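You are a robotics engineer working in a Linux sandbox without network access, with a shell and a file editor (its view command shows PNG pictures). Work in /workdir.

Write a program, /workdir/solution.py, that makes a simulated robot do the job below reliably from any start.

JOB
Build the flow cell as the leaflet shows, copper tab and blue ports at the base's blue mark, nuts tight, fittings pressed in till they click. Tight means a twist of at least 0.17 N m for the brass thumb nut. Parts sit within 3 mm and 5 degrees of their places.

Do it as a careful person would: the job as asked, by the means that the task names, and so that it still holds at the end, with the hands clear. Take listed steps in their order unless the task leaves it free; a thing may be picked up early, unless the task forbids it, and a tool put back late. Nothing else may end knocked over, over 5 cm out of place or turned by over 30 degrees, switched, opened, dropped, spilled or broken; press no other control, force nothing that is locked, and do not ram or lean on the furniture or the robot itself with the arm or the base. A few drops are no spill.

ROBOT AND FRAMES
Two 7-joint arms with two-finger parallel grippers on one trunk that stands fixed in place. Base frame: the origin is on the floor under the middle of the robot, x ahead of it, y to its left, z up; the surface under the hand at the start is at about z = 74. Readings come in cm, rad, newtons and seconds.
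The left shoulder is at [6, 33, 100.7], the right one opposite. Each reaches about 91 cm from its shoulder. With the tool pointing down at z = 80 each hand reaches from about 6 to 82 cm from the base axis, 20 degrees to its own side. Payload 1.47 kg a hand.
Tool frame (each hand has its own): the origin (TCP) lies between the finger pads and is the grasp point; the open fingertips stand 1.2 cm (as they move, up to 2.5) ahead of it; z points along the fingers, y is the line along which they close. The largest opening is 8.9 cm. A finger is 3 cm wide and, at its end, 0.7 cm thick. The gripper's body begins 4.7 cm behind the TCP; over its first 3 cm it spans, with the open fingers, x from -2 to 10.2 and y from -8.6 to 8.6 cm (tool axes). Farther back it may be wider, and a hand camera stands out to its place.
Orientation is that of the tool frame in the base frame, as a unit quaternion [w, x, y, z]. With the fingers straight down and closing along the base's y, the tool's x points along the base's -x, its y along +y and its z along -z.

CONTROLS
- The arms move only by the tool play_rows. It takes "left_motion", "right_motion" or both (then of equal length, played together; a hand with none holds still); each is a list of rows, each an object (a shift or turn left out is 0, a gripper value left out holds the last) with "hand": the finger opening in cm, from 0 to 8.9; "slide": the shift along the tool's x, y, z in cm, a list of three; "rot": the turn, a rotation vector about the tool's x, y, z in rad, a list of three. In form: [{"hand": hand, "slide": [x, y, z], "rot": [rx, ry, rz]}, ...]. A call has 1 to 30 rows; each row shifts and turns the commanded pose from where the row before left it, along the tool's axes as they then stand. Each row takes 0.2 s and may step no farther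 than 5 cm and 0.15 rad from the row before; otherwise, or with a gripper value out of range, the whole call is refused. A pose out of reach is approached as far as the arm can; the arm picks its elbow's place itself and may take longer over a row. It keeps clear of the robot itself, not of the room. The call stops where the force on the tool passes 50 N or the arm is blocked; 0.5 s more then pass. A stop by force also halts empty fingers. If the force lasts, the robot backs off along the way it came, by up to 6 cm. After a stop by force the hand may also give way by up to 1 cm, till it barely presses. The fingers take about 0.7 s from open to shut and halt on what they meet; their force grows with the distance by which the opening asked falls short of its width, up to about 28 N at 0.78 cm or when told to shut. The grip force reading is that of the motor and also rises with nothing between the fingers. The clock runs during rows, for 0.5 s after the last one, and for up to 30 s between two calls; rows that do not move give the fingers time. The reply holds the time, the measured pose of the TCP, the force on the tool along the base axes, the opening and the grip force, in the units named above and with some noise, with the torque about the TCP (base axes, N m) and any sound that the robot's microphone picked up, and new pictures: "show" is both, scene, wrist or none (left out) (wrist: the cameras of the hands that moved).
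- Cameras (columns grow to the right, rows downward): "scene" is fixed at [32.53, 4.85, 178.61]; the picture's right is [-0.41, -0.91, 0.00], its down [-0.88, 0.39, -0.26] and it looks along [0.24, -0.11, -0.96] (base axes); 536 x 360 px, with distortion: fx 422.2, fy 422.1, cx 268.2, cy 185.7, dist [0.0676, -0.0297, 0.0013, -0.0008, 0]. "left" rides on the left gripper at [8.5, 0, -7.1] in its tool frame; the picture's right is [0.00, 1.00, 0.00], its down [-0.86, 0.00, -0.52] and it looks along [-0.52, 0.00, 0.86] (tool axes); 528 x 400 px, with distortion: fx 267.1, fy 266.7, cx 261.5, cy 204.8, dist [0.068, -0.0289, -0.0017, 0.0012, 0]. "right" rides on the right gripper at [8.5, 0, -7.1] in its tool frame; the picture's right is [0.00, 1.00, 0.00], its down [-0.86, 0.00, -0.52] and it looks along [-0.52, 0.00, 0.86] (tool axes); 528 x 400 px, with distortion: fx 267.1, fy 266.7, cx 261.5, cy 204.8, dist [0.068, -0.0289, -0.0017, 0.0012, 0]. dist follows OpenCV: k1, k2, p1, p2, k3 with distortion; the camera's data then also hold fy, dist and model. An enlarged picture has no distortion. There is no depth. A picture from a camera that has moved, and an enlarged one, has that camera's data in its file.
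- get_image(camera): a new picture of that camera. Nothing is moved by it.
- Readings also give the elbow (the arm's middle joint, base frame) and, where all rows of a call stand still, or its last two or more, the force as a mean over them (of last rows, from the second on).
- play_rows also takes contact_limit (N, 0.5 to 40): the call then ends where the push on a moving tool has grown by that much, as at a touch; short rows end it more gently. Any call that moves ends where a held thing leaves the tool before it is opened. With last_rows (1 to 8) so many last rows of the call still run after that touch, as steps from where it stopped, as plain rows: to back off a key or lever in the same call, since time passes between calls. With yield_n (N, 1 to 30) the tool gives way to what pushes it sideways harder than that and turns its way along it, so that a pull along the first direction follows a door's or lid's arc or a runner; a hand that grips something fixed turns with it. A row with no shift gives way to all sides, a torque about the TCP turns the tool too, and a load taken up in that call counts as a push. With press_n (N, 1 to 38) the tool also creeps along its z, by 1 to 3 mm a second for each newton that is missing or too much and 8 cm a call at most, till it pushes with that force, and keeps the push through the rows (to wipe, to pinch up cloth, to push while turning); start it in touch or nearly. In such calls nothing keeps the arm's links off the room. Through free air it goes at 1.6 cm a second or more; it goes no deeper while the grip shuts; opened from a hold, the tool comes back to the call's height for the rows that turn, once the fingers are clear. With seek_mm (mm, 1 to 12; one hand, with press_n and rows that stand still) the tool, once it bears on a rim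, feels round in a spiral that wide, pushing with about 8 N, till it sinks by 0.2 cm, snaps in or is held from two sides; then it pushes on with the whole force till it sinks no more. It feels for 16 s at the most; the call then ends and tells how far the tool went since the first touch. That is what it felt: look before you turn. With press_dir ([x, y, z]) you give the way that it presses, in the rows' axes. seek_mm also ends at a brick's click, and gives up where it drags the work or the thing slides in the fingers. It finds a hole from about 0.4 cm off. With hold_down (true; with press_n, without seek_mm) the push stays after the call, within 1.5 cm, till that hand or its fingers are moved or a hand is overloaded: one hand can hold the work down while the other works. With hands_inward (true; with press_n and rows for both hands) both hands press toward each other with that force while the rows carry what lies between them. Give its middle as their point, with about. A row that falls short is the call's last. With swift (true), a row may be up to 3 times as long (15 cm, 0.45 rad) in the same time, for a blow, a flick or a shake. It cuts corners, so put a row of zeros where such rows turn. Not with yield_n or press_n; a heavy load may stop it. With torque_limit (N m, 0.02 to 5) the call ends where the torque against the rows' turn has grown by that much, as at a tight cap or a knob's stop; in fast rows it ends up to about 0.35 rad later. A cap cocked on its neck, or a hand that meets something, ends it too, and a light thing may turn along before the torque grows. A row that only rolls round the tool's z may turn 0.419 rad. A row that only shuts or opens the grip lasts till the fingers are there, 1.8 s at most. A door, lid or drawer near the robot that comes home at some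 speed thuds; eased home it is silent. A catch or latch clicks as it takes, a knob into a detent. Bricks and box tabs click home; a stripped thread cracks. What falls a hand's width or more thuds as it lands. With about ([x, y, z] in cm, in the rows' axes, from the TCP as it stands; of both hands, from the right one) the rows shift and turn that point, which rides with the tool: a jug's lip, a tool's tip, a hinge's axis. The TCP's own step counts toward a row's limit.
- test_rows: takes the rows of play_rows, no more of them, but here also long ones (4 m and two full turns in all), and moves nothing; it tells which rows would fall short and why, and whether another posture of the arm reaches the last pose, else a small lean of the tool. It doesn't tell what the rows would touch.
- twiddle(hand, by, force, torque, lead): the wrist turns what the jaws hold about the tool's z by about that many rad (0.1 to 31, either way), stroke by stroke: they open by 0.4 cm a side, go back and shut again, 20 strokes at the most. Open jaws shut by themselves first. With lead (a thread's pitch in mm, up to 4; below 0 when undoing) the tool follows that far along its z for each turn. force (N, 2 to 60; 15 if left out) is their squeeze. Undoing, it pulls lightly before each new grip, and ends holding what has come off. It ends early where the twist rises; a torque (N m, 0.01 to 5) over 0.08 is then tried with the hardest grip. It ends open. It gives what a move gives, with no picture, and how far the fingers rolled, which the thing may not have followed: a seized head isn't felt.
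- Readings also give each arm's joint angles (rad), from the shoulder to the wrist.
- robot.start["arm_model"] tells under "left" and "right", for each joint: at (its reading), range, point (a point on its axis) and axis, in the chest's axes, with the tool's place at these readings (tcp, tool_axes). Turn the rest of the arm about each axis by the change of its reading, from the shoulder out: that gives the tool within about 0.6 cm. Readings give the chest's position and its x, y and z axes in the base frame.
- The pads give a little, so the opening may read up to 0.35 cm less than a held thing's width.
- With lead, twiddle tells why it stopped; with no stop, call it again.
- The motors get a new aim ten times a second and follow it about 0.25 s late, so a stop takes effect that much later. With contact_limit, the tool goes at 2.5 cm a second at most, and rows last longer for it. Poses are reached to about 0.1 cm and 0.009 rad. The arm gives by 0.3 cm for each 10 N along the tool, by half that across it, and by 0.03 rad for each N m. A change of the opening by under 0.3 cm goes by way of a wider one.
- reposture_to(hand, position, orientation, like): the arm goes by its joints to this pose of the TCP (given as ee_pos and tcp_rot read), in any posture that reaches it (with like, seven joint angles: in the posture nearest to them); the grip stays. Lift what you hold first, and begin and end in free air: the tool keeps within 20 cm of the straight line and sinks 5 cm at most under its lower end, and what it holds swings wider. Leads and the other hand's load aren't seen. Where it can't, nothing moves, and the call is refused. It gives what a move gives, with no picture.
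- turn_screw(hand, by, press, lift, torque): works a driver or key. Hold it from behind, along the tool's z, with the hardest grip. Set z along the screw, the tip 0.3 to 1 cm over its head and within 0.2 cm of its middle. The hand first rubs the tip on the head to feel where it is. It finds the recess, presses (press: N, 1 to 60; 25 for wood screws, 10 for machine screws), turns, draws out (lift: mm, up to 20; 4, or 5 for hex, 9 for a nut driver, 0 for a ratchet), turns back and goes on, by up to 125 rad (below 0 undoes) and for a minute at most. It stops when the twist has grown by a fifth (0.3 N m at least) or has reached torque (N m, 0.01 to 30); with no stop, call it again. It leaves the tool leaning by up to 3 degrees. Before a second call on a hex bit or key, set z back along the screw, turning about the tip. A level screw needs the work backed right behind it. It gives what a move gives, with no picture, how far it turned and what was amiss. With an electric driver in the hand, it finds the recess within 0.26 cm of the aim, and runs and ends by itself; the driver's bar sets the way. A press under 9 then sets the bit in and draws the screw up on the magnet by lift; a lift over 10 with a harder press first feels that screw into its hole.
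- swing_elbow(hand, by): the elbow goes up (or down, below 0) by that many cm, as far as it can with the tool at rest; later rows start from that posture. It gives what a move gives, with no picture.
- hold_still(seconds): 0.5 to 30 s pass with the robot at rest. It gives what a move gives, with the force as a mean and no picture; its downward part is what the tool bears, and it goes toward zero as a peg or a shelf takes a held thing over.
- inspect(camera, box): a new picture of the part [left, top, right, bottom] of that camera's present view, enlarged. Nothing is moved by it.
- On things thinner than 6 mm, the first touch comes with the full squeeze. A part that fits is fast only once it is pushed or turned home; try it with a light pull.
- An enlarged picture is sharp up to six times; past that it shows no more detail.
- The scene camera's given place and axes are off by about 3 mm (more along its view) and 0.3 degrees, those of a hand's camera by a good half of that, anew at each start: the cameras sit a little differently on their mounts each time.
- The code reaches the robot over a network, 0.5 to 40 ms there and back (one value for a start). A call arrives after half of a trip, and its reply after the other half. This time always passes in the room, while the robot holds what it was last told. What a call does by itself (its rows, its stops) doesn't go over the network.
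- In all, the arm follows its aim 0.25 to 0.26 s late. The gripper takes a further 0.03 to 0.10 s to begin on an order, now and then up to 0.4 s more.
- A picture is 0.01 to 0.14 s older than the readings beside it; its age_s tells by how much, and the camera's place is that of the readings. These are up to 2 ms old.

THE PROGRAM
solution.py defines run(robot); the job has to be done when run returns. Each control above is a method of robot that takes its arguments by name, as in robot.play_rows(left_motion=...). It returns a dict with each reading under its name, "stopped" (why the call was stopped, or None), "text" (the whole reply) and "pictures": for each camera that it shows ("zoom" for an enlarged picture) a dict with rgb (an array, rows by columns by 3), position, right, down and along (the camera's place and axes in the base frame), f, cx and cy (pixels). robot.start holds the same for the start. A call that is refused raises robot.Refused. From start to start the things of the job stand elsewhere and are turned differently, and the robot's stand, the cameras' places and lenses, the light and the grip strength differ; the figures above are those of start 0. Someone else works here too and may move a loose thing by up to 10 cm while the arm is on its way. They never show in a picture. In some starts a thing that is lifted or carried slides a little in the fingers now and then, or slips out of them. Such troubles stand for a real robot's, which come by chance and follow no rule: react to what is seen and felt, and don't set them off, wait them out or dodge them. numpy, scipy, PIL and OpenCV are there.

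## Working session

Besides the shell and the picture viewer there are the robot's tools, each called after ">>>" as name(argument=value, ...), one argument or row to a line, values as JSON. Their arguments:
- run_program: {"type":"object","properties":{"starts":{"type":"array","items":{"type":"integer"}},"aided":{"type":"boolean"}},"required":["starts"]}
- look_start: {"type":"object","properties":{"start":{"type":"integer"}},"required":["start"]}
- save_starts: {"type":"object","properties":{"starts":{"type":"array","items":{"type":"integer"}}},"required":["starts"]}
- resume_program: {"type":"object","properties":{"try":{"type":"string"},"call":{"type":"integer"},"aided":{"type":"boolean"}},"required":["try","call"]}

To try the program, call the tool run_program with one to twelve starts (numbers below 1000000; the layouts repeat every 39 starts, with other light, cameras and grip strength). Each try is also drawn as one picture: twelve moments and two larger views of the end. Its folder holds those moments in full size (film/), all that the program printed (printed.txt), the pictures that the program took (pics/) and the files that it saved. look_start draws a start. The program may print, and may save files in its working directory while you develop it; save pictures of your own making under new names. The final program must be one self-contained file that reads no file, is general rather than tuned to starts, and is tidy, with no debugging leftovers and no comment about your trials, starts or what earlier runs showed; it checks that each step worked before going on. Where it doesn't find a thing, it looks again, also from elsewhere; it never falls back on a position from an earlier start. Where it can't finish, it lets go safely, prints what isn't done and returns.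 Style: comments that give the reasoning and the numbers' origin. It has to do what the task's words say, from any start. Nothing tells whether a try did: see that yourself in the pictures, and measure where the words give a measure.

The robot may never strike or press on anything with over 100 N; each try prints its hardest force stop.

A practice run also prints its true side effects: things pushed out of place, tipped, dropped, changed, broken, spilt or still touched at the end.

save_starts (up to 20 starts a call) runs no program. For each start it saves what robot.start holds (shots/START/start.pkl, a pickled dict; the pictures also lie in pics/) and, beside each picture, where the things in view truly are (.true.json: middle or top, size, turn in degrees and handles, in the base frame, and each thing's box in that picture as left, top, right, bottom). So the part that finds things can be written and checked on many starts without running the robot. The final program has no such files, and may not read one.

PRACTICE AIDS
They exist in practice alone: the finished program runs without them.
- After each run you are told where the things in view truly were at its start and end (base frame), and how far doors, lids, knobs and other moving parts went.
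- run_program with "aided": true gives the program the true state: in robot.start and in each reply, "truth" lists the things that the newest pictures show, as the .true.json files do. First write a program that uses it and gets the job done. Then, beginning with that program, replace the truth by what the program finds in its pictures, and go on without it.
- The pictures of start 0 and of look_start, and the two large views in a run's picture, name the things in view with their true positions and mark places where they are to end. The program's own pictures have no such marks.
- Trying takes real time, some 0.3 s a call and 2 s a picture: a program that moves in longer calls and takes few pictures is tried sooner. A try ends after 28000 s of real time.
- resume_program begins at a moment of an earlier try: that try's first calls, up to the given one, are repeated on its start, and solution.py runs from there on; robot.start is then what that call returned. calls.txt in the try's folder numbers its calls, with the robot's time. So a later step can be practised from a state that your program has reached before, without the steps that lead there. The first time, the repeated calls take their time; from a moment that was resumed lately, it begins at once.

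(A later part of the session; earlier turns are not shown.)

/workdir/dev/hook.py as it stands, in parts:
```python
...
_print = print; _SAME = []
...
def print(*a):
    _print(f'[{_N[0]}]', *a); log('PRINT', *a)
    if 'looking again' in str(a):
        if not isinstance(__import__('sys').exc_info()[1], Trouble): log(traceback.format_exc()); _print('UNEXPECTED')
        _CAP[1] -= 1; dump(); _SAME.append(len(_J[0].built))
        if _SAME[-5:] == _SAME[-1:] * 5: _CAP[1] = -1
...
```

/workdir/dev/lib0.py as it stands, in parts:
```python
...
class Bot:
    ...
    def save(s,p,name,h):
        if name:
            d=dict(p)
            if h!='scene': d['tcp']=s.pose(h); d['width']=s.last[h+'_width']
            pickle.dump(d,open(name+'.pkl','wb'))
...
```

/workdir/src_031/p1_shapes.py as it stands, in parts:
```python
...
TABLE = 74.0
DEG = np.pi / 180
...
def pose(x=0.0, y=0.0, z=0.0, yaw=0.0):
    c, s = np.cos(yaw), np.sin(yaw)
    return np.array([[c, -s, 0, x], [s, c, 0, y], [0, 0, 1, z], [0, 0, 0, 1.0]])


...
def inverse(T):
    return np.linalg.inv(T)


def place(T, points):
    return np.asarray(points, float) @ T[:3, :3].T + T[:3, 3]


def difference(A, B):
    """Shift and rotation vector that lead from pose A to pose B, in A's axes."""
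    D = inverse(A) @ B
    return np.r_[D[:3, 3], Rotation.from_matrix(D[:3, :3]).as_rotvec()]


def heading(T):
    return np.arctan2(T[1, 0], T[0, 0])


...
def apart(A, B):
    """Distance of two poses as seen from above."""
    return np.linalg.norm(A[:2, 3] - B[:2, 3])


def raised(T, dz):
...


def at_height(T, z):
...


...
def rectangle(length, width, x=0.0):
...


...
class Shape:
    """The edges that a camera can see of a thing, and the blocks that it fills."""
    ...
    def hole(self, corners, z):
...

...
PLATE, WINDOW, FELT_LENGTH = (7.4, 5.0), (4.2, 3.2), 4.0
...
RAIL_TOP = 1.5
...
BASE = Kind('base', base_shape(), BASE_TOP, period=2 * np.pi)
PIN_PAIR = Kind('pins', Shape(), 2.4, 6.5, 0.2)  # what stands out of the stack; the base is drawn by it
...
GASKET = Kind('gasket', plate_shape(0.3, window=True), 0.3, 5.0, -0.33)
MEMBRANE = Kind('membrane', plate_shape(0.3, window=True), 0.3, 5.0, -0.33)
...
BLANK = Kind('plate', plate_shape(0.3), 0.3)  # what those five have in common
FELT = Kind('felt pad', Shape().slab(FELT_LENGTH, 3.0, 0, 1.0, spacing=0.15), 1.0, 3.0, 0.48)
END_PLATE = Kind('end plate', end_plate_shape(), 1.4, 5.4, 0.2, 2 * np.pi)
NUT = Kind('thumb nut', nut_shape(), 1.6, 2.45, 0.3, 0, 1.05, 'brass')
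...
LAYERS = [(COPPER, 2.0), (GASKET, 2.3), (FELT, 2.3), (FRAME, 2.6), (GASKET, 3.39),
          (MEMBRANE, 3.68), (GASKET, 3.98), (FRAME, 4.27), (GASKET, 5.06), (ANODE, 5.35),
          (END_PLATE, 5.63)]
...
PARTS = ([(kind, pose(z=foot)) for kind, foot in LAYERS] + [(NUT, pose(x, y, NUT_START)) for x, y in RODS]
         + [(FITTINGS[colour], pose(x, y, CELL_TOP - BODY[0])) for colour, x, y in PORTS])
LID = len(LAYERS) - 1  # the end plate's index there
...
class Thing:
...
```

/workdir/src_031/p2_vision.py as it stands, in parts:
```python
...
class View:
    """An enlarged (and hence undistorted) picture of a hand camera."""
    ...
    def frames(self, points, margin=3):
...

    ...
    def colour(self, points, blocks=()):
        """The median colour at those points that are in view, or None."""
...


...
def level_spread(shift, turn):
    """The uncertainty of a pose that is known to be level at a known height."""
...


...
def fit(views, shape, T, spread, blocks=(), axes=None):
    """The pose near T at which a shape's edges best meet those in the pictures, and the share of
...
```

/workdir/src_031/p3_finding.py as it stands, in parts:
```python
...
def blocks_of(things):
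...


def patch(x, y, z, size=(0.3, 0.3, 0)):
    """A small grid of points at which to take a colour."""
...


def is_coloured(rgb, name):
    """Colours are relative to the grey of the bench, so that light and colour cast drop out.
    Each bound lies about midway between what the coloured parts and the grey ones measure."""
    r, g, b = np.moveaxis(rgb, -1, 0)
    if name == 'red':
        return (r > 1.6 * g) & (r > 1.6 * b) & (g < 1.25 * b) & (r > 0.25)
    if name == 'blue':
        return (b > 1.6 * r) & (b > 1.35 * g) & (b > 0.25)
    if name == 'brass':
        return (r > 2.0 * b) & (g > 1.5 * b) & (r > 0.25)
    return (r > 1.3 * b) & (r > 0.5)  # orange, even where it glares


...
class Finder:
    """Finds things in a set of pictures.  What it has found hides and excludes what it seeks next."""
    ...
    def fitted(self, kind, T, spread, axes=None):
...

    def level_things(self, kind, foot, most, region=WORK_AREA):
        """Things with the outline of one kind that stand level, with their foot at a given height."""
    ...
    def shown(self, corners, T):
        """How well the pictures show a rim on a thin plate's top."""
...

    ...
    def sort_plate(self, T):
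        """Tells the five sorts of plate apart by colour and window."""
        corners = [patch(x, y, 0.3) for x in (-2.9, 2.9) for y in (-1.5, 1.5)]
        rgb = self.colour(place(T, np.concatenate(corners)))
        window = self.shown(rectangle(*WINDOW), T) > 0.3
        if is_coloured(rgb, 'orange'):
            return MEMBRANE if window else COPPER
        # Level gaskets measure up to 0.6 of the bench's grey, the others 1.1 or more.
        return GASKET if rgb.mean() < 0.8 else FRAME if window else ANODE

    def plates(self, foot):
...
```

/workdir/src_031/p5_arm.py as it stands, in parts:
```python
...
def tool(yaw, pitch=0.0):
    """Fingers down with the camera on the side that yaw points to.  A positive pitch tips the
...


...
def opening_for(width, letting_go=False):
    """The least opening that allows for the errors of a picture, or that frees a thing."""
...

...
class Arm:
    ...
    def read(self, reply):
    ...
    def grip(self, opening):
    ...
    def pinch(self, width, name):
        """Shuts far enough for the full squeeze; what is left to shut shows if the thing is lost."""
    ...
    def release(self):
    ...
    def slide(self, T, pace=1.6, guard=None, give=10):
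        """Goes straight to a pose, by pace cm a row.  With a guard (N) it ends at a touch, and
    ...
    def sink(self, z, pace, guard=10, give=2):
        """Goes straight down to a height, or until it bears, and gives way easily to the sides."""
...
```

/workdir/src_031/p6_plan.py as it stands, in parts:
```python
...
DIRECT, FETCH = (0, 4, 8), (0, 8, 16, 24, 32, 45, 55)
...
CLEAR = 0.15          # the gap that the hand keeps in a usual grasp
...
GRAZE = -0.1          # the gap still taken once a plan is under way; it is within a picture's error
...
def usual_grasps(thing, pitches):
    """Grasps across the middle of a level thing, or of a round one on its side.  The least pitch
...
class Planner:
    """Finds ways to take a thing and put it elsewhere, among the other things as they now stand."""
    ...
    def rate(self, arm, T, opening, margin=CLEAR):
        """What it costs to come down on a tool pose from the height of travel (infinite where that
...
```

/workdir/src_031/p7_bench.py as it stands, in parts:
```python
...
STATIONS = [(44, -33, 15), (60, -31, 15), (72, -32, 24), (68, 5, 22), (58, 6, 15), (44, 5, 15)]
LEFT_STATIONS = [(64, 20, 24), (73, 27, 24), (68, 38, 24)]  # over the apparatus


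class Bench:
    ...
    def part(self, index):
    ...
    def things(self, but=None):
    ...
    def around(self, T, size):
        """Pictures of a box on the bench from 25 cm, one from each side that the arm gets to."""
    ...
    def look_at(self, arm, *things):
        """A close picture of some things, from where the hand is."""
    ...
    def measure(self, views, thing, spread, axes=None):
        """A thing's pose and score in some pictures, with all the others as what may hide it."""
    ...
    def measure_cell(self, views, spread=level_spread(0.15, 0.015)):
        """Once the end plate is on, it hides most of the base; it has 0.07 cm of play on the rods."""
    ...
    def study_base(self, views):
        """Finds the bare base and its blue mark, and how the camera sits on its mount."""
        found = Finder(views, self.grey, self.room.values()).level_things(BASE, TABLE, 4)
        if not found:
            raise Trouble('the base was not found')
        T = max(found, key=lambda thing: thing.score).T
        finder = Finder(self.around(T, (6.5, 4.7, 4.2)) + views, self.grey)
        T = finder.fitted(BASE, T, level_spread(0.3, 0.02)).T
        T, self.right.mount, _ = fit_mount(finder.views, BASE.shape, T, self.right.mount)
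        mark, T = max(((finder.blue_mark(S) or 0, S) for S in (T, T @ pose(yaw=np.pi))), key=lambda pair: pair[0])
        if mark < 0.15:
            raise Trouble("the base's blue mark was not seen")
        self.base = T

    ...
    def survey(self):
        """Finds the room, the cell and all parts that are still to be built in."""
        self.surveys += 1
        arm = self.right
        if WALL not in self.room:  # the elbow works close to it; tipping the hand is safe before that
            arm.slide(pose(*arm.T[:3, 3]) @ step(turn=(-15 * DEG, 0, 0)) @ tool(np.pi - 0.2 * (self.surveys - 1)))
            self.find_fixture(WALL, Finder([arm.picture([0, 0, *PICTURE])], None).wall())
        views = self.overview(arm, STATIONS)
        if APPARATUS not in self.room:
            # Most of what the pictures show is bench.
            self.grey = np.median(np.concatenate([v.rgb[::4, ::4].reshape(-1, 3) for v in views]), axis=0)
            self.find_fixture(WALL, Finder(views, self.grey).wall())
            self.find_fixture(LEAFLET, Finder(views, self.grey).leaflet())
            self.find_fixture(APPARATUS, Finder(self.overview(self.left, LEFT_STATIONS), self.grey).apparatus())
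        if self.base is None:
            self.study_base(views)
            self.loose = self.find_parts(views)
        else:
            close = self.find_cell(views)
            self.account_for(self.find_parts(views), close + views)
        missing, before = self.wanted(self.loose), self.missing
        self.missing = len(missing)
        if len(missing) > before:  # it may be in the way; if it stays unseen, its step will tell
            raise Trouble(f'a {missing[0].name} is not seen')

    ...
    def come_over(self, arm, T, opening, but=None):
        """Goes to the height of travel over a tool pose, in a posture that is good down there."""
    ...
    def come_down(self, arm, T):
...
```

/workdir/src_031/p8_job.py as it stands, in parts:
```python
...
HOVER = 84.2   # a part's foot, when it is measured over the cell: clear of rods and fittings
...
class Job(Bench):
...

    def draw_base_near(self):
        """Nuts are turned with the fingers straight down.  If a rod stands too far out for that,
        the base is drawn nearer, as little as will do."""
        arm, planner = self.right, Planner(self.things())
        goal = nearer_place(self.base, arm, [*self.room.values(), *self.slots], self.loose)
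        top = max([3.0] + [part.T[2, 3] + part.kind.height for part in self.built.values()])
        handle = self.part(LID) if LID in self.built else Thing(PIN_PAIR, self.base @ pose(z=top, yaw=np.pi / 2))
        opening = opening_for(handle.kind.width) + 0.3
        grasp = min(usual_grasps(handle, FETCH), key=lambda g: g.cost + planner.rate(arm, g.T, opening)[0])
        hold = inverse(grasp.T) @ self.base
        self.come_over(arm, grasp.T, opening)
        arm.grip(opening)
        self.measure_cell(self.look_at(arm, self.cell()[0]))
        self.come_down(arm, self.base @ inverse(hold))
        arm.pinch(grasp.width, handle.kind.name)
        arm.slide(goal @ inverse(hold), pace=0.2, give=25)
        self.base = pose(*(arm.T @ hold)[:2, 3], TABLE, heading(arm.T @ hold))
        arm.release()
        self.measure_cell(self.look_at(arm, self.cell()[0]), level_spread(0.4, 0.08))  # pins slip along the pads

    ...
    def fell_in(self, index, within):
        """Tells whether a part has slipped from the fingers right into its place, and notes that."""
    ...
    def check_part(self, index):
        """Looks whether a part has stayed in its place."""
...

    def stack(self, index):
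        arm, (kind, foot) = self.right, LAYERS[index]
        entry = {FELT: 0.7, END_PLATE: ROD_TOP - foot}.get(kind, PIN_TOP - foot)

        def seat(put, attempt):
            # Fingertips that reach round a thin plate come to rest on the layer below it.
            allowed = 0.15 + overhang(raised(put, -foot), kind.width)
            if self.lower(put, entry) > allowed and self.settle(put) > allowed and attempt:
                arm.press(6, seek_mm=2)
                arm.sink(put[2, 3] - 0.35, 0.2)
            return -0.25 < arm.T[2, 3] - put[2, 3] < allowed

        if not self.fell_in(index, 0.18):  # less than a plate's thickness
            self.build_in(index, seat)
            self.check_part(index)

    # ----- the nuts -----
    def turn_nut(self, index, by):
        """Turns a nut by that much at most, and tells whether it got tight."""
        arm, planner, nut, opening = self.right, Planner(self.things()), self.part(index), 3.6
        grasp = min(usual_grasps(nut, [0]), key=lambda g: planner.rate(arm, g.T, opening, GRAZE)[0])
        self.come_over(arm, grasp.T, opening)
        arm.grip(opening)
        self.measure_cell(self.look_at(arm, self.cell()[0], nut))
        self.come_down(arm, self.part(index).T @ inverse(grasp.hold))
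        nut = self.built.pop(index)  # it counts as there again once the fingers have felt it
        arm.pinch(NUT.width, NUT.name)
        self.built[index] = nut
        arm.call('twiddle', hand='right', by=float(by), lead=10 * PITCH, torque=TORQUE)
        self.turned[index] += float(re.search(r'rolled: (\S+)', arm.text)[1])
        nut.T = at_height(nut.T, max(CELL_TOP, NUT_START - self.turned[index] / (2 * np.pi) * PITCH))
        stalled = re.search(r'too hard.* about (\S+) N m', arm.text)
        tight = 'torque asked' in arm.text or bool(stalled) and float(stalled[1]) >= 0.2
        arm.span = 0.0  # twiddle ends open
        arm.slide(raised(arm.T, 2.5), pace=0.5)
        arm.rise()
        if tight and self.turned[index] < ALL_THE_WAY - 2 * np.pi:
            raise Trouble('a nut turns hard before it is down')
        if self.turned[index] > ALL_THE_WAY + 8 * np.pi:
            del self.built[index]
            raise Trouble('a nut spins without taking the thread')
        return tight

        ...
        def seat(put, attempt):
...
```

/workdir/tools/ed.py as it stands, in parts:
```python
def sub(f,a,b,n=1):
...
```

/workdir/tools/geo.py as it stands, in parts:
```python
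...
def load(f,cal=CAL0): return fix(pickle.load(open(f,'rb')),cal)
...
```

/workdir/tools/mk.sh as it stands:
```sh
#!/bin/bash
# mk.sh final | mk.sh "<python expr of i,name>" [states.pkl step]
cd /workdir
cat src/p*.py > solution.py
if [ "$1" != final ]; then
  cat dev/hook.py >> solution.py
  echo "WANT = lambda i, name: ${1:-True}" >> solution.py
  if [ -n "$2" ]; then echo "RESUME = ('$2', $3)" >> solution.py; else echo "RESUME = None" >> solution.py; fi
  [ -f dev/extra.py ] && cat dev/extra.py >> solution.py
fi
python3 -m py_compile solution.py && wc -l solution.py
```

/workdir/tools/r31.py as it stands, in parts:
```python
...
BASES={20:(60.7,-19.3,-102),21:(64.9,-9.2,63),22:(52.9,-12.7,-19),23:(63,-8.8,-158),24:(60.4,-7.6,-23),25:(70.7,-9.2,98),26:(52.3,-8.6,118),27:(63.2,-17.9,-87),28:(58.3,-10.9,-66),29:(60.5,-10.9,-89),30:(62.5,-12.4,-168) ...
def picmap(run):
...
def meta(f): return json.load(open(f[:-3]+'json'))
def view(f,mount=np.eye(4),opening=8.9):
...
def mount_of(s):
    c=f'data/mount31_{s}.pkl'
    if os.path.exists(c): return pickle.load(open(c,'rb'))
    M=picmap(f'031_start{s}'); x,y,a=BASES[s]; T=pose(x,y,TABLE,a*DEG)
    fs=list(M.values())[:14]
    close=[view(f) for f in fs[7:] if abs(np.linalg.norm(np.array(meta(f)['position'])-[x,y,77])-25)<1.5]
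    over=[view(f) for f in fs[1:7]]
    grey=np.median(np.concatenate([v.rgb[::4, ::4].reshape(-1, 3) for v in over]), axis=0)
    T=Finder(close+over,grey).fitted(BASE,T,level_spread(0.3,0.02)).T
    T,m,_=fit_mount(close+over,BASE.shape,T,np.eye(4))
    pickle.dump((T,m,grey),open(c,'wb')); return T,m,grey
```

```bash
cd /workdir; cat > /tmp/d.py <<'EOF'
exec(open('tools/r31.py').read())
T,m,grey=mount_of(20); M=picmap('031_start20')
for ns in ([5,7,9,11,13,15],[33,35,37,39,41,43],[65,67,69,71,73,75]):
    vs=[view(M[n],m) for n in ns]; print([np.round(v.eye) for v in vs])
    f=Finder(vs,grey,[Thing(BASE,T)])
    for th in (0.3,0.8):
        for b in f.level_things(BLANK,TABLE+RAIL_TOP+th-0.3,14):
            if apart(b.T,pose(39.7,9.9))<4: 
                k=f.sort_plate(b.T); corners = [patch(x, y, 0.3) for x in (-2.9, 2.9) for y in (-1.5, 1.5)]
                print(th,b.T[:3,3],heading(b.T)/DEG,round(b.score,2),k.name,f.colour(place(b.T,np.concatenate(corners))),f.shown(rectangle(*WINDOW),b.T))
    print([(t.kind.name,t.T[:2,3].round(1),round(t.score,2),round(f.shown(rectangle(*WINDOW),t.T),2)) for t in f.plates(TABLE+RAIL_TOP)])
EOF
python3 /tmp/d.py; python3 tools/sheet.py 031_start20 pics/s20c.png 11 13 15 43
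```

```text
[array([ 44., -33., 118.]), array([ 60., -31., 118.]), array([ 72., -32., 118.]), array([ 68.,   5., 118.]), array([ 58.,   6., 118.]), array([ 44.,   5., 118.])]
0.3 [39.65  9.98 75.5 ] 4.673797888427411 0.93 titanium anode [1.91 1.82 1.5 ] 0.004300246192234818
0.8 [39.71  9.93 76.  ] 4.600669357657088 0.81 titanium anode [1.91 1.82 1.5 ] 0.004053922510859324
0.8 [39.91  6.99 76.  ] 3.9932088735721143 0.44 copper cathode [1.66 1.41 1.09] 0.13368967448809946
[('membrane', array([50.7,  2.9]), 0.96, 0.95), ('titanium anode', array([39.6, 10. ]), 0.93, 0.0), ('titanium anode', array([60.4, 11.7]), 0.92, 0.0), ('gasket', array([51.4, -5.1]), 0.84, 0.84), ('gasket', array([40.3,  2. ]), 0.77, 0.72), ('gasket', array([50. , 10.9]), 0.81, 0.81), ('gasket', array([61. ,  3.7]), 0.81, 0.72), ('titanium anode', array([84.7,  3.3]), 0.46, 0.12), ('titanium anode', array([81.5,  3.2]), 0.5, 0.3), ('flow frame', array([41., -6.]), 0.9, 0.41), ('flow frame', array([61.7, -4.2]), 0.91, 0.54), ('flow frame', array([81.4, 10.3]), 0.45, 0.41)]
[array([ 47., -33., 118.]), array([ 63., -31., 118.]), array([ 75., -32., 118.]), array([ 71.,   5., 118.]), array([ 61.,   6., 118.]), array([ 47.,   5., 118.])]
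0.3 [39.67  9.96 75.5 ] 4.7114180332611 0.92 titanium anode [1.91 1.92 1.72] 8.592965226567929e-05
0.8 [39.77  9.92 76.  ] 4.676321442686167 0.81 titanium anode [1.91 1.92 1.72] 0.0001365500455066171
[('membrane', array([50.7,  2.9]), 0.97, 0.97), ('titanium anode', array([39.7, 10. ]), 0.92, 0.0), ('titanium anode', array([60.4, 11.7]), 0.91, 0.0), ('gasket', array([51.4, -5.1]), 0.87, 0.86), ('gasket', array([40.3,  2. ]), 0.78, 0.7), ('gasket', array([50. , 10.8]), 0.82, 0.84), ('gasket', array([61.1,  3.7]), 0.77, 0.68), ('titanium anode', array([90.,  2.]), 0.43, 0.28), ('flow frame', array([41., -6.]), 0.89, 0.61), ('flow frame', array([61.8, -4.3]), 0.9, 0.56), ('flow frame', array([82.8,  9.4]), 0.51, 0.29)]
[array([ 41., -33., 118.]), array([ 57., -31., 118.]), array([ 69., -32., 118.]), array([ 65.,   5., 118.]), array([ 55.,   6., 118.]), array([ 41.,   5., 118.])]
0.3 [39.63  9.98 75.5 ] 4.651029498482824 0.93 copper cathode [1.91 1.72 1.27] 0.0067465936256287315
0.8 [39.7   9.93 76.  ] 4.63711231213904 0.81 copper cathode [1.91 1.72 1.26] 0.006200923644552263
[('membrane', array([50.7,  2.9]), 0.97, 0.96), ('copper cathode', array([39.6, 10. ]), 0.92, 0.01), ('titanium anode', array([60.4, 11.7]), 0.91, 0.0), ('gasket', array([51.3, -5.1]), 0.84, 0.83), ('gasket', array([50. , 10.9]), 0.79, 0.83), ('gasket', array([40.3,  2. ]), 0.79, 0.69), ('gasket', array([61. ,  3.7]), 0.8, 0.66), ('titanium anode', array([ 88.9, -21.9]), 0.49, 0.3), ('titanium anode', array([84.2,  9.5]), 0.53, 0.22), ('flow frame', array([61.7, -4.3]), 0.92, 0.61), ('flow frame', array([41., -6.]), 0.89, 0.43)]
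```

View /workdir/pics/s20c.png

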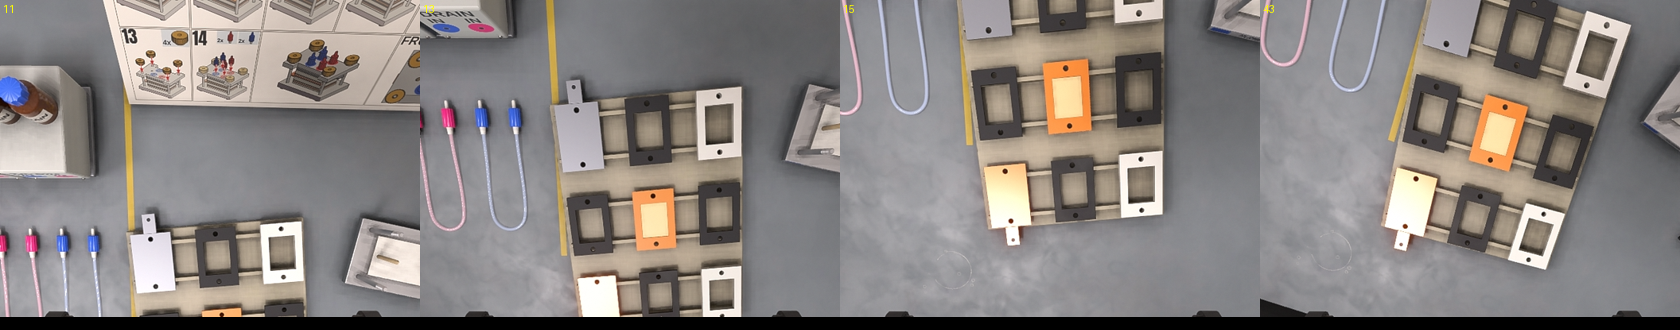

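```bash
cd /workdir; grep -n "sort_plate" src/*.py; sed -n 168,190p src/p4_strays.py; cat > /tmp/e.py <<'EOF'
exec(open('tools/r31.py').read())
import sys
def sets():
    for s in BASES:
        T,m,grey=mount_of(s); M=picmap(f'031_start{s}')
        yield s,[view(f,m) for f in list(M.values())[1:7]],grey
        if s==20:
            for ns in ([33,35,37,39,41,43],[65,67,69,71,73,75]): yield s,[view(M[n],m) for n in ns],grey
    for r in sorted(glob.glob('runs/027_start*/pics.pkl')):
        P=pickle.load(open(r,'rb'))[1:7]; vs=[]
        for p in P:
            p=dict(p); p['rgb']=cv2.imdecode(p['rgb'],1); vs.append(View(p,np.eye(4),[]))
        yield r[14:16],vs,np.median(np.concatenate([v.rgb[::4, ::4].reshape(-1, 3) for v in vs]), axis=0)
for s,vs,grey in sets():
    f=Finder(vs[3:],grey); out=[]
    for t in f.plates(TABLE+RAIL_TOP):
        if t.score<0.62: continue
        T=raised(t.T,t.kind.height-0.3)
        cs=[f.colour(place(T,patch(x,y,0.3))) for x in (-2.9,2.9) for y in (-1.5,1.5)]
        al=f.colour(place(T,np.concatenate([patch(x,y,0.3) for x in (-2.9,2.9) for y in (-1.5,1.5)])))
        out.append(f'{t.kind.name[:3]} {al[0]/al[2]:.2f}/{max(c[0]/c[2] for c in cs):.2f}')
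    print(s,*sorted(o for o in out if o[:3]!='gas'),sep='  ')
EOF
python3 /tmp/e.py
```

```text
src/p3_finding.py:139:    def sort_plate(self, T):
src/p3_finding.py:153:                kind = self.sort_plate(blank.T)
src/p4_strays.py:186:            sort = self.sort_plate(T @ pose(z=kind.height - 0.3))
        found = sorted((thing for thing in found if self.rests(kind, thing.T, 0.45)), key=lambda thing: -thing.score)
        return [self.fitted(kind, thing.T, [0.06, 0.06, 0.06, 0.06, 0.06, 0]) for thing in found[:3]]

    def flat_stray(self, kind, guesses):
        found = []
        for T in guesses:
            T = self.fitted(BLANK if kind.height < 0.5 else kind, T, [0.15, 0.15, 0.15, 0.05, 0.04, 0.03]).T
            if kind is END_PLATE:
                T = max((T, T @ pose(yaw=np.pi)), key=self.rings)
            elif kind in (COPPER, ANODE):
                T = self.with_tab(kind, T)
            if self.looks_like(kind, T):
                found.append(self.fitted(kind, T, [0.06, 0.06, 0.06, 0.02, 0.02, 0.01]))
                found[-1].score *= self.plainness(kind, found[-1].T)
        return found

    def looks_like(self, kind, T):
        if kind in PLATES:
            sort = self.sort_plate(T @ pose(z=kind.height - 0.3))
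            shaded = sort is GASKET and kind in (ANODE, FRAME) and tilt(T) > 15 * DEG  # tipped from the light
            return sort is kind or shaded
        return self.is_dark(T) if kind is FELT else self.rings(T) >= 2

20  flo 1.07/1.08  flo 1.09/1.10  mem 3.85/4.24  tit 0.99/0.99  tit 1.27/1.76
20  flo 1.06/1.07  flo 1.09/1.10  mem 3.37/4.00  tit 0.99/0.99  tit 1.10/1.10  tit 1.11/1.37
20  cop 1.51/2.17  flo 1.08/1.10  flo 1.10/1.11  mem 4.06/4.28  tit 0.99/0.99  tit 1.10/1.11
21  cop 2.06/2.67  flo 1.08/1.09  flo 1.10/1.10  mem 4.12/4.59  tit 0.99/0.99  tit 1.11/1.12
22  cop 2.05/2.66  flo 1.10/1.11  flo 1.11/1.11  mem 4.21/4.41  tit 1.00/1.00  tit 1.12/1.20
23  cop 1.58/2.02  flo 1.08/1.09  flo 1.10/1.10  mem 3.75/4.11  tit 0.99/1.00  tit 1.12/1.32
24  cop 2.40/2.92  flo 1.09/1.09  flo 1.09/1.10  mem 4.31/4.44  tit 0.98/0.99  tit 1.10/1.44
25  cop 2.69/2.91  flo 1.07/1.07  flo 1.08/1.08  mem 2.94/3.26  tit 0.97/0.98  tit 1.09/1.09
26  cop 2.81/2.94  flo 1.09/1.09  flo 1.09/1.10  mem 4.33/4.40  tit 0.97/0.98
27  cop 3.00/3.03  flo 1.09/1.09  flo 1.09/1.09  mem 4.36/4.63  tit 0.98/0.98  tit 1.09/1.09
28  cop 2.72/2.94  flo 1.08/1.08  flo 1.08/1.09  mem 4.35/4.38  tit 0.97/0.97  tit 1.10/1.10
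29  cop 2.83/2.93  flo 1.09/1.09  flo 1.09/1.09  mem 4.34/4.35  tit 0.98/0.98  tit 1.10/1.10
30  cop 1.72/2.26  flo 1.08/1.08  flo 1.10/1.10  mem 3.88/4.33  tit 0.99/0.99  tit 1.10/1.15
31  cop 1.89/2.54  flo 1.09/1.10  flo 1.09/1.10  mem 4.06/4.14  tit 0.99/0.99  tit 1.10/1.11
40  cop 2.87/2.97  flo 1.09/1.10  flo 1.10/1.10  mem 4.36/4.41  tit 0.97/0.98
41  cop 2.81/2.97  flo 1.09/1.10  flo 1.10/1.10  mem 4.33/4.33  tit 0.99/0.99  tit 1.11/1.42
42  cop 2.79/2.97  flo 1.10/1.10  flo 1.11/1.10  mem 4.35/4.37  tit 1.00/1.00  tit 1.12/1.31
43  cop 2.66/2.91  flo 1.05/1.07  flo 1.08/1.08  tit 0.97/0.97
44  cop 1.72/2.19  flo 1.10/1.10  flo 1.10/1.11  mem 4.05/4.33  tit 0.99/1.00  tit 1.12/1.12
46  cop 2.36/2.84  flo 1.10/1.10  flo 1.11/1.11  mem 3.37/3.73  tit 0.99/0.99
49  cop 2.59/2.94  flo 1.09/1.10  flo 1.10/1.11  mem 4.29/4.34  tit 0.99/1.00  tit 1.11/1.16
51  cop 2.51/2.89  flo 1.10/1.10  flo 1.10/1.10  mem 3.92/4.13  tit 0.98/0.98
53  cop 2.13/2.71  flo 1.10/1.10  flo 1.10/1.10  mem 4.17/4.20  tit 0.99/0.99
54  cop 2.62/2.94  flo 1.07/1.08  flo 1.09/1.09  mem 3.53/3.90  tit 0.99/0.99  tit 1.10/1.10
55  cop 3.02/3.08  flo 1.12/1.12  flo 1.13/1.13  mem 4.57/4.58  tit 0.99/1.00
57  cop 2.98/3.03  flo 1.11/1.12  flo 1.12/1.12  mem 4.11/4.29  tit 1.00/1.01  tit 1.12/1.40
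```

```bash
cd /workdir; cat > tools/surveys.py <<'EOF'
import sys,json
exec(open('tools/sheet.py').read().split("if __name__")[0])
for r in sys.argv[1:]:
    M=picmap(r); ns=list(M); hi=[json.load(open(M[n][:-3]+'json'))['position'][2]>117 for n in ns]
    print(r,[ (ns[max(0,i-3):i], ns[i], ns[i+10:i+14]) for i in range(2,len(ns)) if hi[i] and not hi[i-1]])
EOF
python3 tools/surveys.py 031_start22 031_start23 031_start31 031_start29 031_start20; grep -h "fingers closed" runs/0*/log.txt | awk '{print $8,$12,$13}' | sort | uniq -c | sort -rn | head -20
```

```text
031_start22 [([138, 147, 150], 161, [181, 183, 185, 187]), ([407, 416, 425], 434, [454, 456, 458, 460])]
031_start23 [([325, 334, 343], 352, [374, 376, 378, 380])]
031_start31 [([35, 37, 40], 51, [75, 77, 79, 81]), ([289, 296, 306], 317, [341, 343, 345, 347]), ([442, 452, 455], 464, [488, 490, 494, 498])]
031_start29 [([326, 336, 339], 346, [366, 368, 370, 372])]
031_start20 [([27, 29, 31], 33, [53, 55, 57, 59]), ([59, 61, 63], 65, [85, 87, 89, 91]), ([211, 223, 235], 244, [264, 266, 268, 270]), ([309, 322, 335], 345, [365, 367, 369, 371]), ([416, 429, 441], 450, [470, 472, 474, 476]), ([522, 533, 545], 554, [574, 576, 578, 580]), ([624, 635, 649], 658, [678, 680, 682, 684]), ([728, 740, 752], 761, [781, 783, 785, 787]), ([830, 843, 855], 864, [884, 886, 888, 890]), ([934, 945, 957], 966, [986, 988, 990, 992]), ([1286, 1299, 1302], 1312, [1332, 1334, 1336, 1338]), ([1368, 1377, 1386], 1399, [1419, 1421, 1426, 1439]), ([1419, 1421, 1426], 1439, [1459, 1461, 1466, 1478])]
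      1 4.24 copper cathode;
      1 2.21 felt pad;
      1 2.19 felt pad;
      1 2.16 felt pad;
      1 1.67 thumb nut;
      1 1.65 thumb nut;
      1 1.64 thumb nut;
      1 0.55 blue fitting;
      1 0.53 blue fitting;
      1 0.52 blue fitting;
```

```bash
cd /workdir; python3 - <<'EOF'
exec(open('tools/sheet.py').read().split("if __name__")[0])
rows=[(22,[407,416,425,454,456]),(23,[325,334,343,374,376]),(31,[442,452,455,484,488]),(29,[326,336,339,366,368]),(20,[1286,1299,1302,1324,1326]),(20,[1368,1377,1386,1411,1426])]
S=Image.new('RGB',(5*330,6*250))
for j,(s,ns) in enumerate(rows):
    M=picmap(f'031_start{s}')
    for i,n in enumerate(ns):
        im=Image.open(M[n]).convert('RGB').resize((330,250)); ImageDraw.Draw(im).text((3,3),f'{s}:{n}',fill=(255,255,0)); S.paste(im,(i*330,j*250))
S.save('pics/r31misc.png')
EOF
for a in "22 425 434" "23 343 352" "31 455 464" "29 339 346"; do set -- $a; sed -n "$2,$3p" runs/031_start$1/calls.txt | tr '\n' ';'; echo; done
```

```text
425 886.2 s inspect;426 888.2 s play_rows;427 890.8 s play_rows;428 891.7 s play_rows;429 892.6 s play_rows;430 894.4 s play_rows;431 896.3 s play_rows;432 897.4 s play_rows;433 899.8 s reposture_to;434 899.8 s inspect;
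343 620.0 s inspect;344 622.0 s play_rows;345 624.7 s play_rows;346 625.6 s play_rows;347 626.5 s play_rows;348 628.2 s play_rows;349 630.1 s play_rows;350 631.2 s play_rows;351 632.9 s reposture_to;352 632.9 s inspect;
455 814.7 s inspect;456 816.7 s play_rows;457 819.4 s play_rows;458 820.3 s play_rows;459 821.3 s play_rows;460 823.0 s play_rows;461 824.9 s play_rows;462 826.0 s play_rows;463 827.8 s reposture_to;464 827.9 s inspect;
339 559.6 s inspect;340 561.6 s play_rows;341 564.2 s play_rows;342 565.9 s play_rows;343 567.8 s play_rows;344 568.8 s play_rows;345 570.7 s reposture_to;346 570.7 s inspect;
```

View /workdir/pics/r31misc.png

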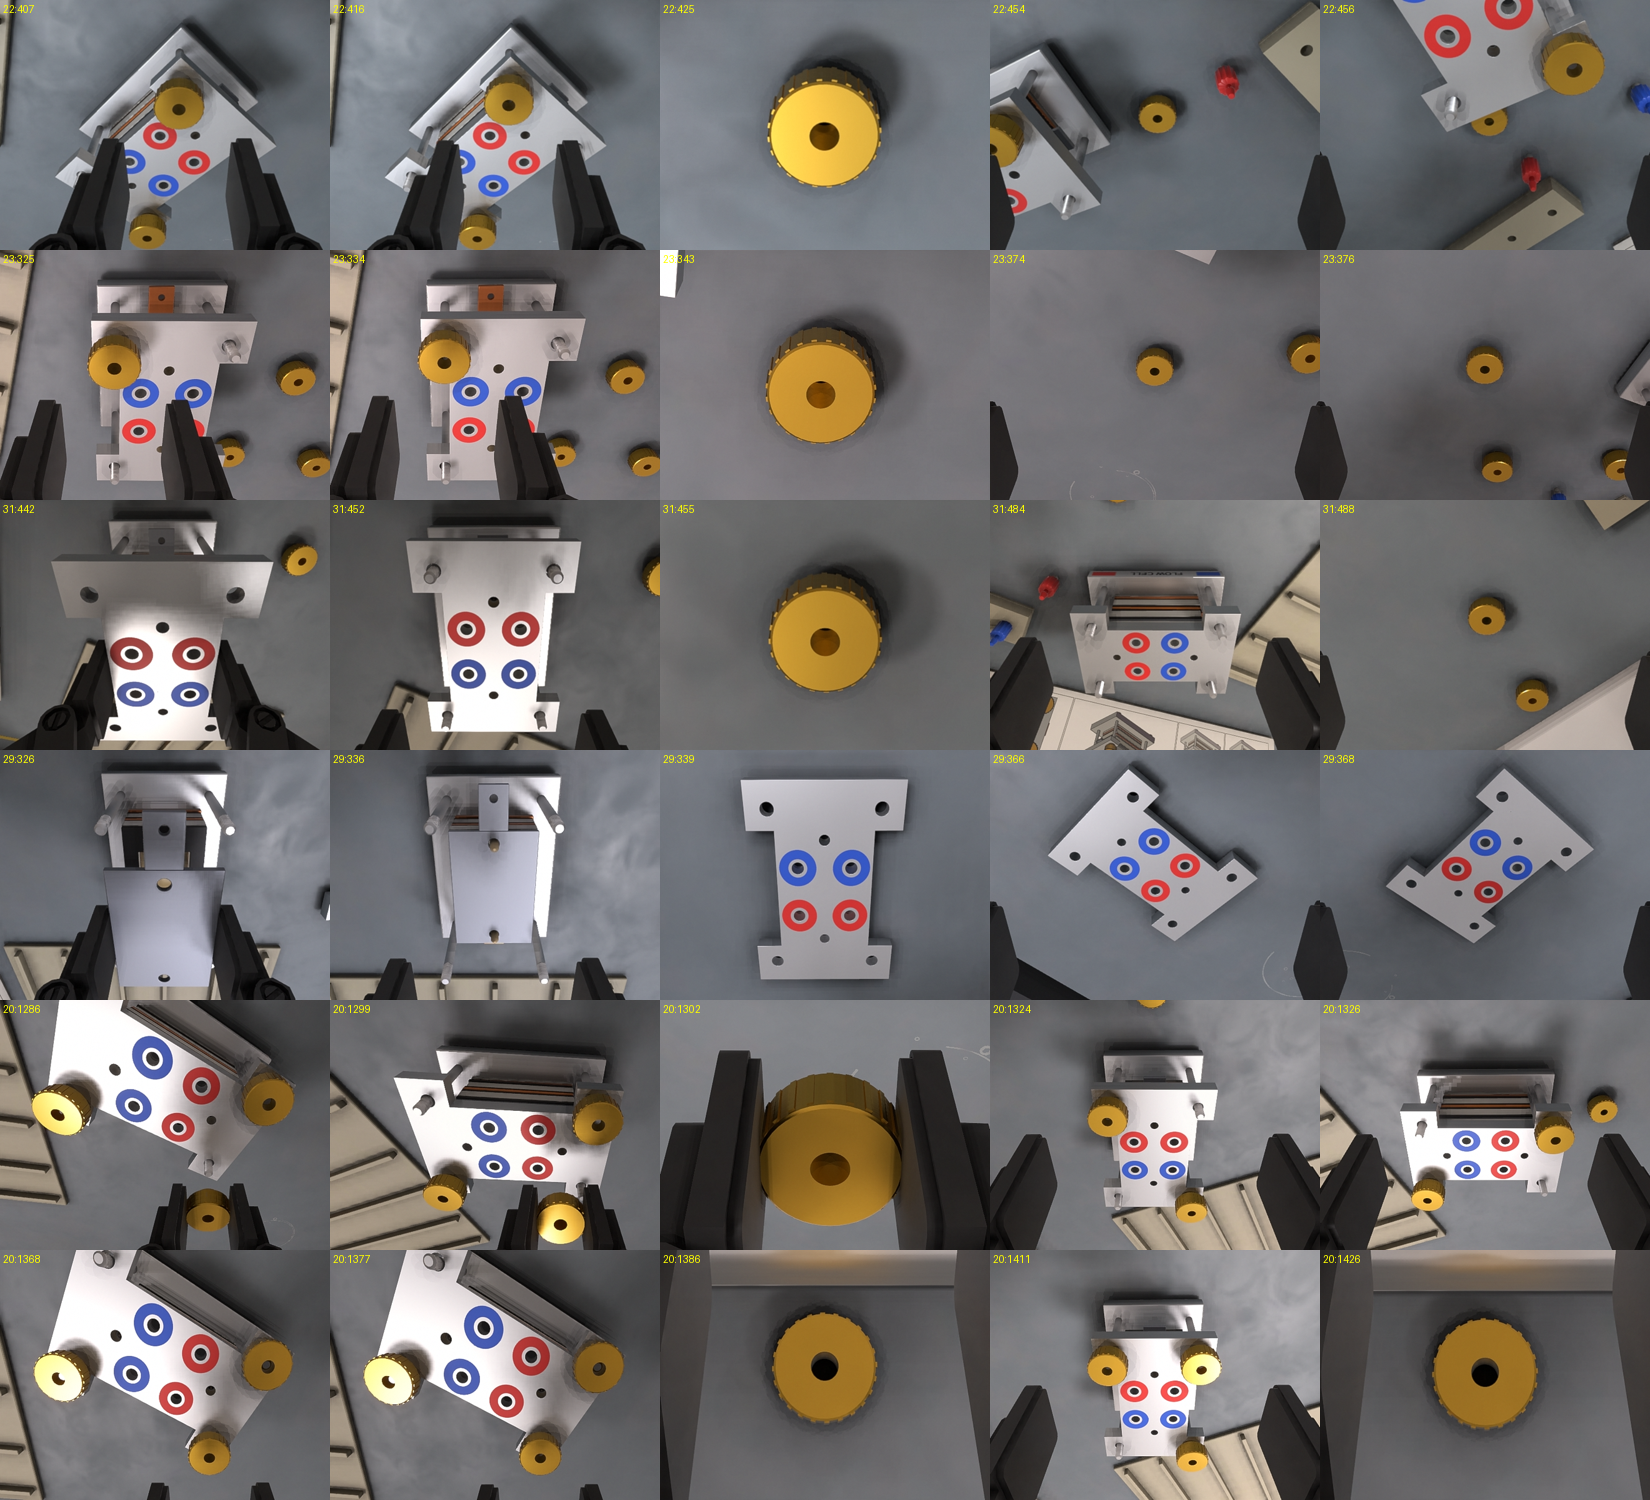

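```bash
cd /workdir; cat > /tmp/f.py <<'EOF'
exec(open('tools/r31.py').read())
B,m,grey=mount_of(20); M=picmap('031_start20'); last=None
for n,f in M.items():
    if n<100 or 250<n<880 and n%4: continue
    p=meta(f)
    if p['position'][2]>110 or np.hypot(*(np.array(p['position'][:2])-B[:2,3]))>17: continue
    v=view(f,m,5)
    if not v.frames(B[:3,3][None]+[0,0,3])[0]: continue
    k,z=(BASE,0) if n<1200 else (END_PLATE,LAYERS[LID][1])
    T,sc=fit([v],k.shape,raised(B,z),level_spread(0.8,0.12))
    if sc>0.45:
        B=at_height(T,TABLE)
        if last is None or apart(B,last)>0.3 or abs(heading(B)-heading(last))>0.04: print(n,B[:2,3],round(heading(B)/DEG,1),round(sc,2)); last=B
    elif 1280<n<1330: print(n,'low',sc)
EOF
python3 /tmp/f.py; sed -n 1276,1303p runs/031_start20/calls.txt | tr '\n' ';'
```

```text
124 [ 60.67 -19.24] -101.9 0.68
256 [ 60.27 -19.23] -102.2 0.72
416 [ 59.73 -19.38] -101.8 0.48
464 [ 59.38 -19.47] -101.7 0.64
568 [ 59.07 -19.62] -103.0 0.64
672 [ 58.59 -19.91] -104.5 0.63
876 [ 57.8  -20.23] -105.4 0.73
1299 low 0.21833641260185913
1326 low 0.21424230623413967
1328 low 0.3227891200402044
1276 2879.6 s reposture_to;1277 2880.4 s play_rows;1278 2880.4 s inspect;1279 2882.2 s play_rows;1280 2884.7 s play_rows;1281 2885.6 s play_rows;1282 2887.1 s play_rows;1283 2889.2 s play_rows;1284 2892.5 s reposture_to;1285 2893.4 s play_rows;1286 2893.4 s inspect;1287 2894.3 s play_rows;1288 2895.6 s play_rows;1289 2898.3 s play_rows;1290 2899.8 s play_rows;1291 2901.5 s play_rows;1292 2903.1 s play_rows;1293 2903.8 s play_rows;1294 2905.1 s play_rows;1295 2906.0 s play_rows;1296 2907.6 s play_rows;1297 2909.0 s reposture_to;1298 2909.9 s play_rows;1299 2909.9 s inspect;1300 2910.9 s play_rows;1301 2916.3 s reposture_to;1302 2916.3 s inspect;1303 2919.7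 s reposture_to;
```

```bash
cd /workdir; cat tools/ed.py; cat > /tmp/g.py <<'EOF'
exec(open('tools/r31.py').read())
CH={20:(168,180),21:(82,92),22:(81,89),23:(110,120),24:(84,92),25:(115,137),27:(99,107),30:(80,91),31:(132,140)}
U=np.array([1,1,1,57,57,57])
def cell(B,k): return [Thing(BASE,B)]+[Thing(kind,B@spot) for kind,spot in PARTS[:k]]
for s,(a,b) in CH.items():
    T,m,grey=mount_of(s); M=picmap(f'031_start{s}'); vs=[view(M[a],m,3.0)]
    if s==25: T=pose(66.4,-9.1,TABLE,91*DEG)
    B=Finder(vs,grey).fitted(BASE,T,level_spread(0.5,0.05)).T
    held=Thing(FELT,at_height(B,HOVER))
    B=Finder(vs,grey,cell(B,2)[1:]+[held]).fitted(BASE,B,level_spread(0.15,0.015)); sb=B.score; B=B.T
    G=B@PARTS[1][1]
    g=Finder(vs,grey,cell(B,1)+[held]).fitted(GASKET,G,level_spread(0.07,0.01))
    w,ws=fit(vs,Shape().hole(rectangle(*WINDOW),0.3),G,level_spread(0.07,0.01),blocks_of(cell(B,1)+[held]))
    H=pose(*vs[0].tool[:2,3],HOVER,heading(vs[0].tool))
    h=Finder(vs,grey,cell(B,2)).fitted(FELT,H,np.array([.15,.06,.05,.005,.02,.005]))
    print(s,'cam side',np.sign(place(inverse(B),vs[0].eye)[0]),f'base {sb:.2f} gasket',(difference(G,g.T)*U)[[0,1,5]],round(g.score,2),'window',(difference(G,w)*U)[[0,1,5]],round(ws,2),'held',difference(H,h.T)*U,round(h.score,2))
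EOF
python3 /tmp/g.py
```

```text
def sub(f,a,b,n=1):
    f='/workdir/src/'+[x for x in __import__('os').listdir('/workdir/src') if x.startswith('p%d'%f)][0]
    s=open(f).read(); assert s.count(a)>=1,(f,a); assert n==0 or s.count(a)==1,('many',a); open(f,'w').write(s.replace(a,b))
20 cam side -1.0 base 0.74 gasket [-0.06  0.03 -0.1 ] 0.68 window [-0.05  0.02 -0.01] 0.67 held [ 0.1   0.01 -0.01 -0.01  0.3   0.01] 0.75
21 cam side 1.0 base 0.76 gasket [ 0.01 -0.04  0.01] 0.82 window [ 0.02 -0.03 -0.02] 0.79 held [-0.07 -0.   -0.01 -0.    1.02  0.01] 0.66
22 cam side 1.0 base 0.65 gasket [0.03 0.02 0.06] 0.79 window [ 0.05  0.02 -0.  ] 0.81 held [-0.21  0.02 -0.02  0.02 -0.31 -0.01] 0.62
23 cam side -1.0 base 0.64 gasket [-0.02  0.02 -0.1 ] 0.76 window [-0.01  0.02 -0.06] 0.73 held [ 0.09  0.08 -0.02 -0.    0.47  0.01] 0.63
24 cam side 1.0 base 0.62 gasket [ 0.05  0.01 -0.1 ] 0.73 window [ 0.05  0.01 -0.  ] 0.69 held [-0.1   0.05  0.   -0.02 -0.17  0.01] 0.59
25 cam side 1.0 base 0.74 gasket [ 0.1  -0.03 -0.03] 0.73 window [ 0.04 -0.03 -0.01] 0.87 held [ 0.12  0.02 -0.03 -0.01 -0.15  0.04] 0.6
27 cam side -1.0 base 0.72 gasket [-0.05  0.02 -0.14] 0.73 window [-0.03  0.01 -0.01] 0.87 held [ 0.05  0.05 -0.01 -0.03  0.31  0.03] 0.66
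30 cam side -1.0 base 0.66 gasket [-0.02 -0.02 -0.07] 0.82 window [-0.03 -0.02 -0.06] 0.72 held [-0.14  0.04 -0.01  0.    0.5  -0.  ] 0.65
31 cam side -1.0 base 0.73 gasket [-0.05  0.03 -0.06] 0.77 window [-0.02  0.03 -0.04] 0.75 held [ 0.03  0.07 -0.02 -0.02  0.68 -0.01] 0.62
```

```bash
cd /workdir; cat > /tmp/h.py <<'EOF'
exec(open('tools/ed.py').read())
sub(3,'''        if is_coloured(rgb, 'orange'):
            return MEMBRANE''','''        if any(is_coloured(self.colour(place(T, corner)), 'orange') for corner in corners):  # some may glare white
            return MEMBRANE''')
sub(3,'''    return (r > 1.3 * b) & (r > 0.5)  # orange, even where it glares''','''    return (r > 1.3 * b) & (r > 0.5)  # orange, even where glare makes it pale''')
sub(8,'''    def draw_base_near(self):''','''    def reach_into_cell(self, thing, pitches, opening, margin=CLEAR):
        """Brings the open fingers round a thing in the cell; returns the base's pose in the tool frame."""
        arm, planner = self.right, Planner(self.things())
        grasp = min(usual_grasps(thing, pitches), key=lambda g: g.cost + planner.rate(arm, g.T, opening, margin)[0])
        hold = inverse(grasp.T) @ self.base
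        self.come_over(arm, grasp.T, opening)
        arm.grip(opening)
        self.measure_cell(self.look_at(arm, self.cell()[0], thing))
        self.come_down(arm, self.base @ inverse(hold))
        return hold

    def draw_base_near(self):''')
sub(8,'''        arm, planner = self.right, Planner(self.things())
        goal = nearer''','''        arm = self.right
        goal = nearer''')
sub(8,'''        opening = opening_for(handle.kind.width) + 0.3
        grasp = min(usual_grasps(handle, FETCH), key=lambda g: g.cost + planner.rate(arm, g.T, opening)[0])
        hold = inverse(grasp.T) @ self.base
        self.come_over(arm, grasp.T, opening)
        arm.grip(opening)
        self.measure_cell(self.look_at(arm, self.cell()[0]))
        self.come_down(arm, self.base @ inverse(hold))
        arm.pinch(grasp.width, handle.kind.name)
''','''        hold = self.reach_into_cell(handle, FETCH, opening_for(handle.kind.width) + 0.3)
        arm.pinch(handle.kind.width, handle.kind.name)
''')
sub(8,'''        arm, planner, nut, opening = self.right, Planner(self.things()), self.part(index), 3.6
        grasp = min(usual_grasps(nut, [0]), key=lambda g: planner.rate(arm, g.T, opening, GRAZE)[0])
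        self.come_over(arm, grasp.T, opening)
        arm.grip(opening)
        self.measure_cell(self.look_at(arm, self.cell()[0], nut))
        self.come_down(arm, self.part(index).T @ inverse(grasp.hold))
''','''        arm = self.right
        self.reach_into_cell(self.part(index), [0], opening_for(NUT.width) + 0.35, GRAZE)
''')
sub(8,'''    def stack(self, index):
''','''    def level_felt(self, index):
        """The felt may turn in the fingers and stay with one end on the rim of the gasket's window,
        where the frame would catch on it.  That shows only from the side.  It is then slid in."""
        arm = self.right
        for _ in range(3):
            views = self.around(self.base, BASE_BOX)
            self.measure_cell(views)
            felt = self.part(index)
            T = self.measure(views, felt, [0.15, 0.15, 0.15, 0.05, 0.05, 0.03]).T
            foot = place(T, patch(0, 0, 0, (FELT_LENGTH / 2, FELT.width / 2, 0)))
            if foot[:, 2].max() < felt.T[2, 3] + 0.55 * GASKET.height:
                return
            T = pose(*T[:3, 3], heading(T))
            self.reach_into_cell(Thing(FELT, T), DIRECT, opening_for(FELT.width) + 0.5, GRAZE)
            arm.pinch(FELT.width, FELT.name)
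            put = felt.T @ inverse(T) @ arm.T
            arm.slide(at_height(put, arm.T[2, 3] + 0.1), pace=0.1)
            arm.sink(put[2, 3] - 0.35, 0.1)
            arm.release()

    def stack(self, index):
''')
sub(8,'''        if not self.fell_in(index, 0.18):  # less than a plate's thickness
            self.build_in(index, seat)
            self.check_part(index)
''','''        if self.fell_in(index, 0.18):  # less than a plate's thickness
            return
        covered = any(apart(thing.T, self.base) < PLATE[1] for thing in self.loose)
        if LAYERS[index - 1][0] is FELT and not covered:
            self.level_felt(index - 1)
        self.build_in(index, seat)
        self.check_part(index)
''')
sub(7,'''self.around(T, (6.5, 4.7, 4.2))''','''self.around(T, BASE_BOX)''')
sub(7,'''# over the apparatus
''','''# over the apparatus
BASE_BOX = (6.5, 4.7, 4.2)  # half the size of the base with its rods, and a little more
''')
EOF
python3 /tmp/h.py; cp dev/extra.py dev/extra_drops.py; cat > dev/extra.py <<'EOF'
_aim = Job.aim; _build_in = Job.build_in; _OFF = []
def _offset(job):
    if not _OFF:
        k = int(abs(job.right.robot.start['right_ee_pos'][0]) * 100) % 6
        if apart(job.base, pose(60.7, -19.3)) < 1: k = 0
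        _OFF.append([(0, 0), (0.27, 0), (-0.27, 0), (0, 0.25), (0.22, -0.22), (0, 0)][k]); _print('felt offset', _OFF[0])
    return _OFF[0]
def aim(job, spot):
    put = _aim(job, spot)
    return put @ pose(*_offset(job)) if job.right.load.kind is FELT else put
def build_in(job, index, seat):
    _build_in(job, index, (lambda put, a: seat(put, a) or any(_offset(job))) if index == 2 else seat)
Job.aim, Job.build_in = aim, build_in
EOF
tools/mk.sh "i<=4"
```

```text
2481 solution.py
```

```bash
cd /workdir; python3 -c "
exec(open('tools/r31.py').read())
print(PIN_PAIR.shape.edges.shape, place(pose(),PIN_PAIR.shape.edges[:,0]).shape, opening_for(NUT.width)+0.35)"
```

```text
(0, 4, 3) (0, 3) 3.6
```

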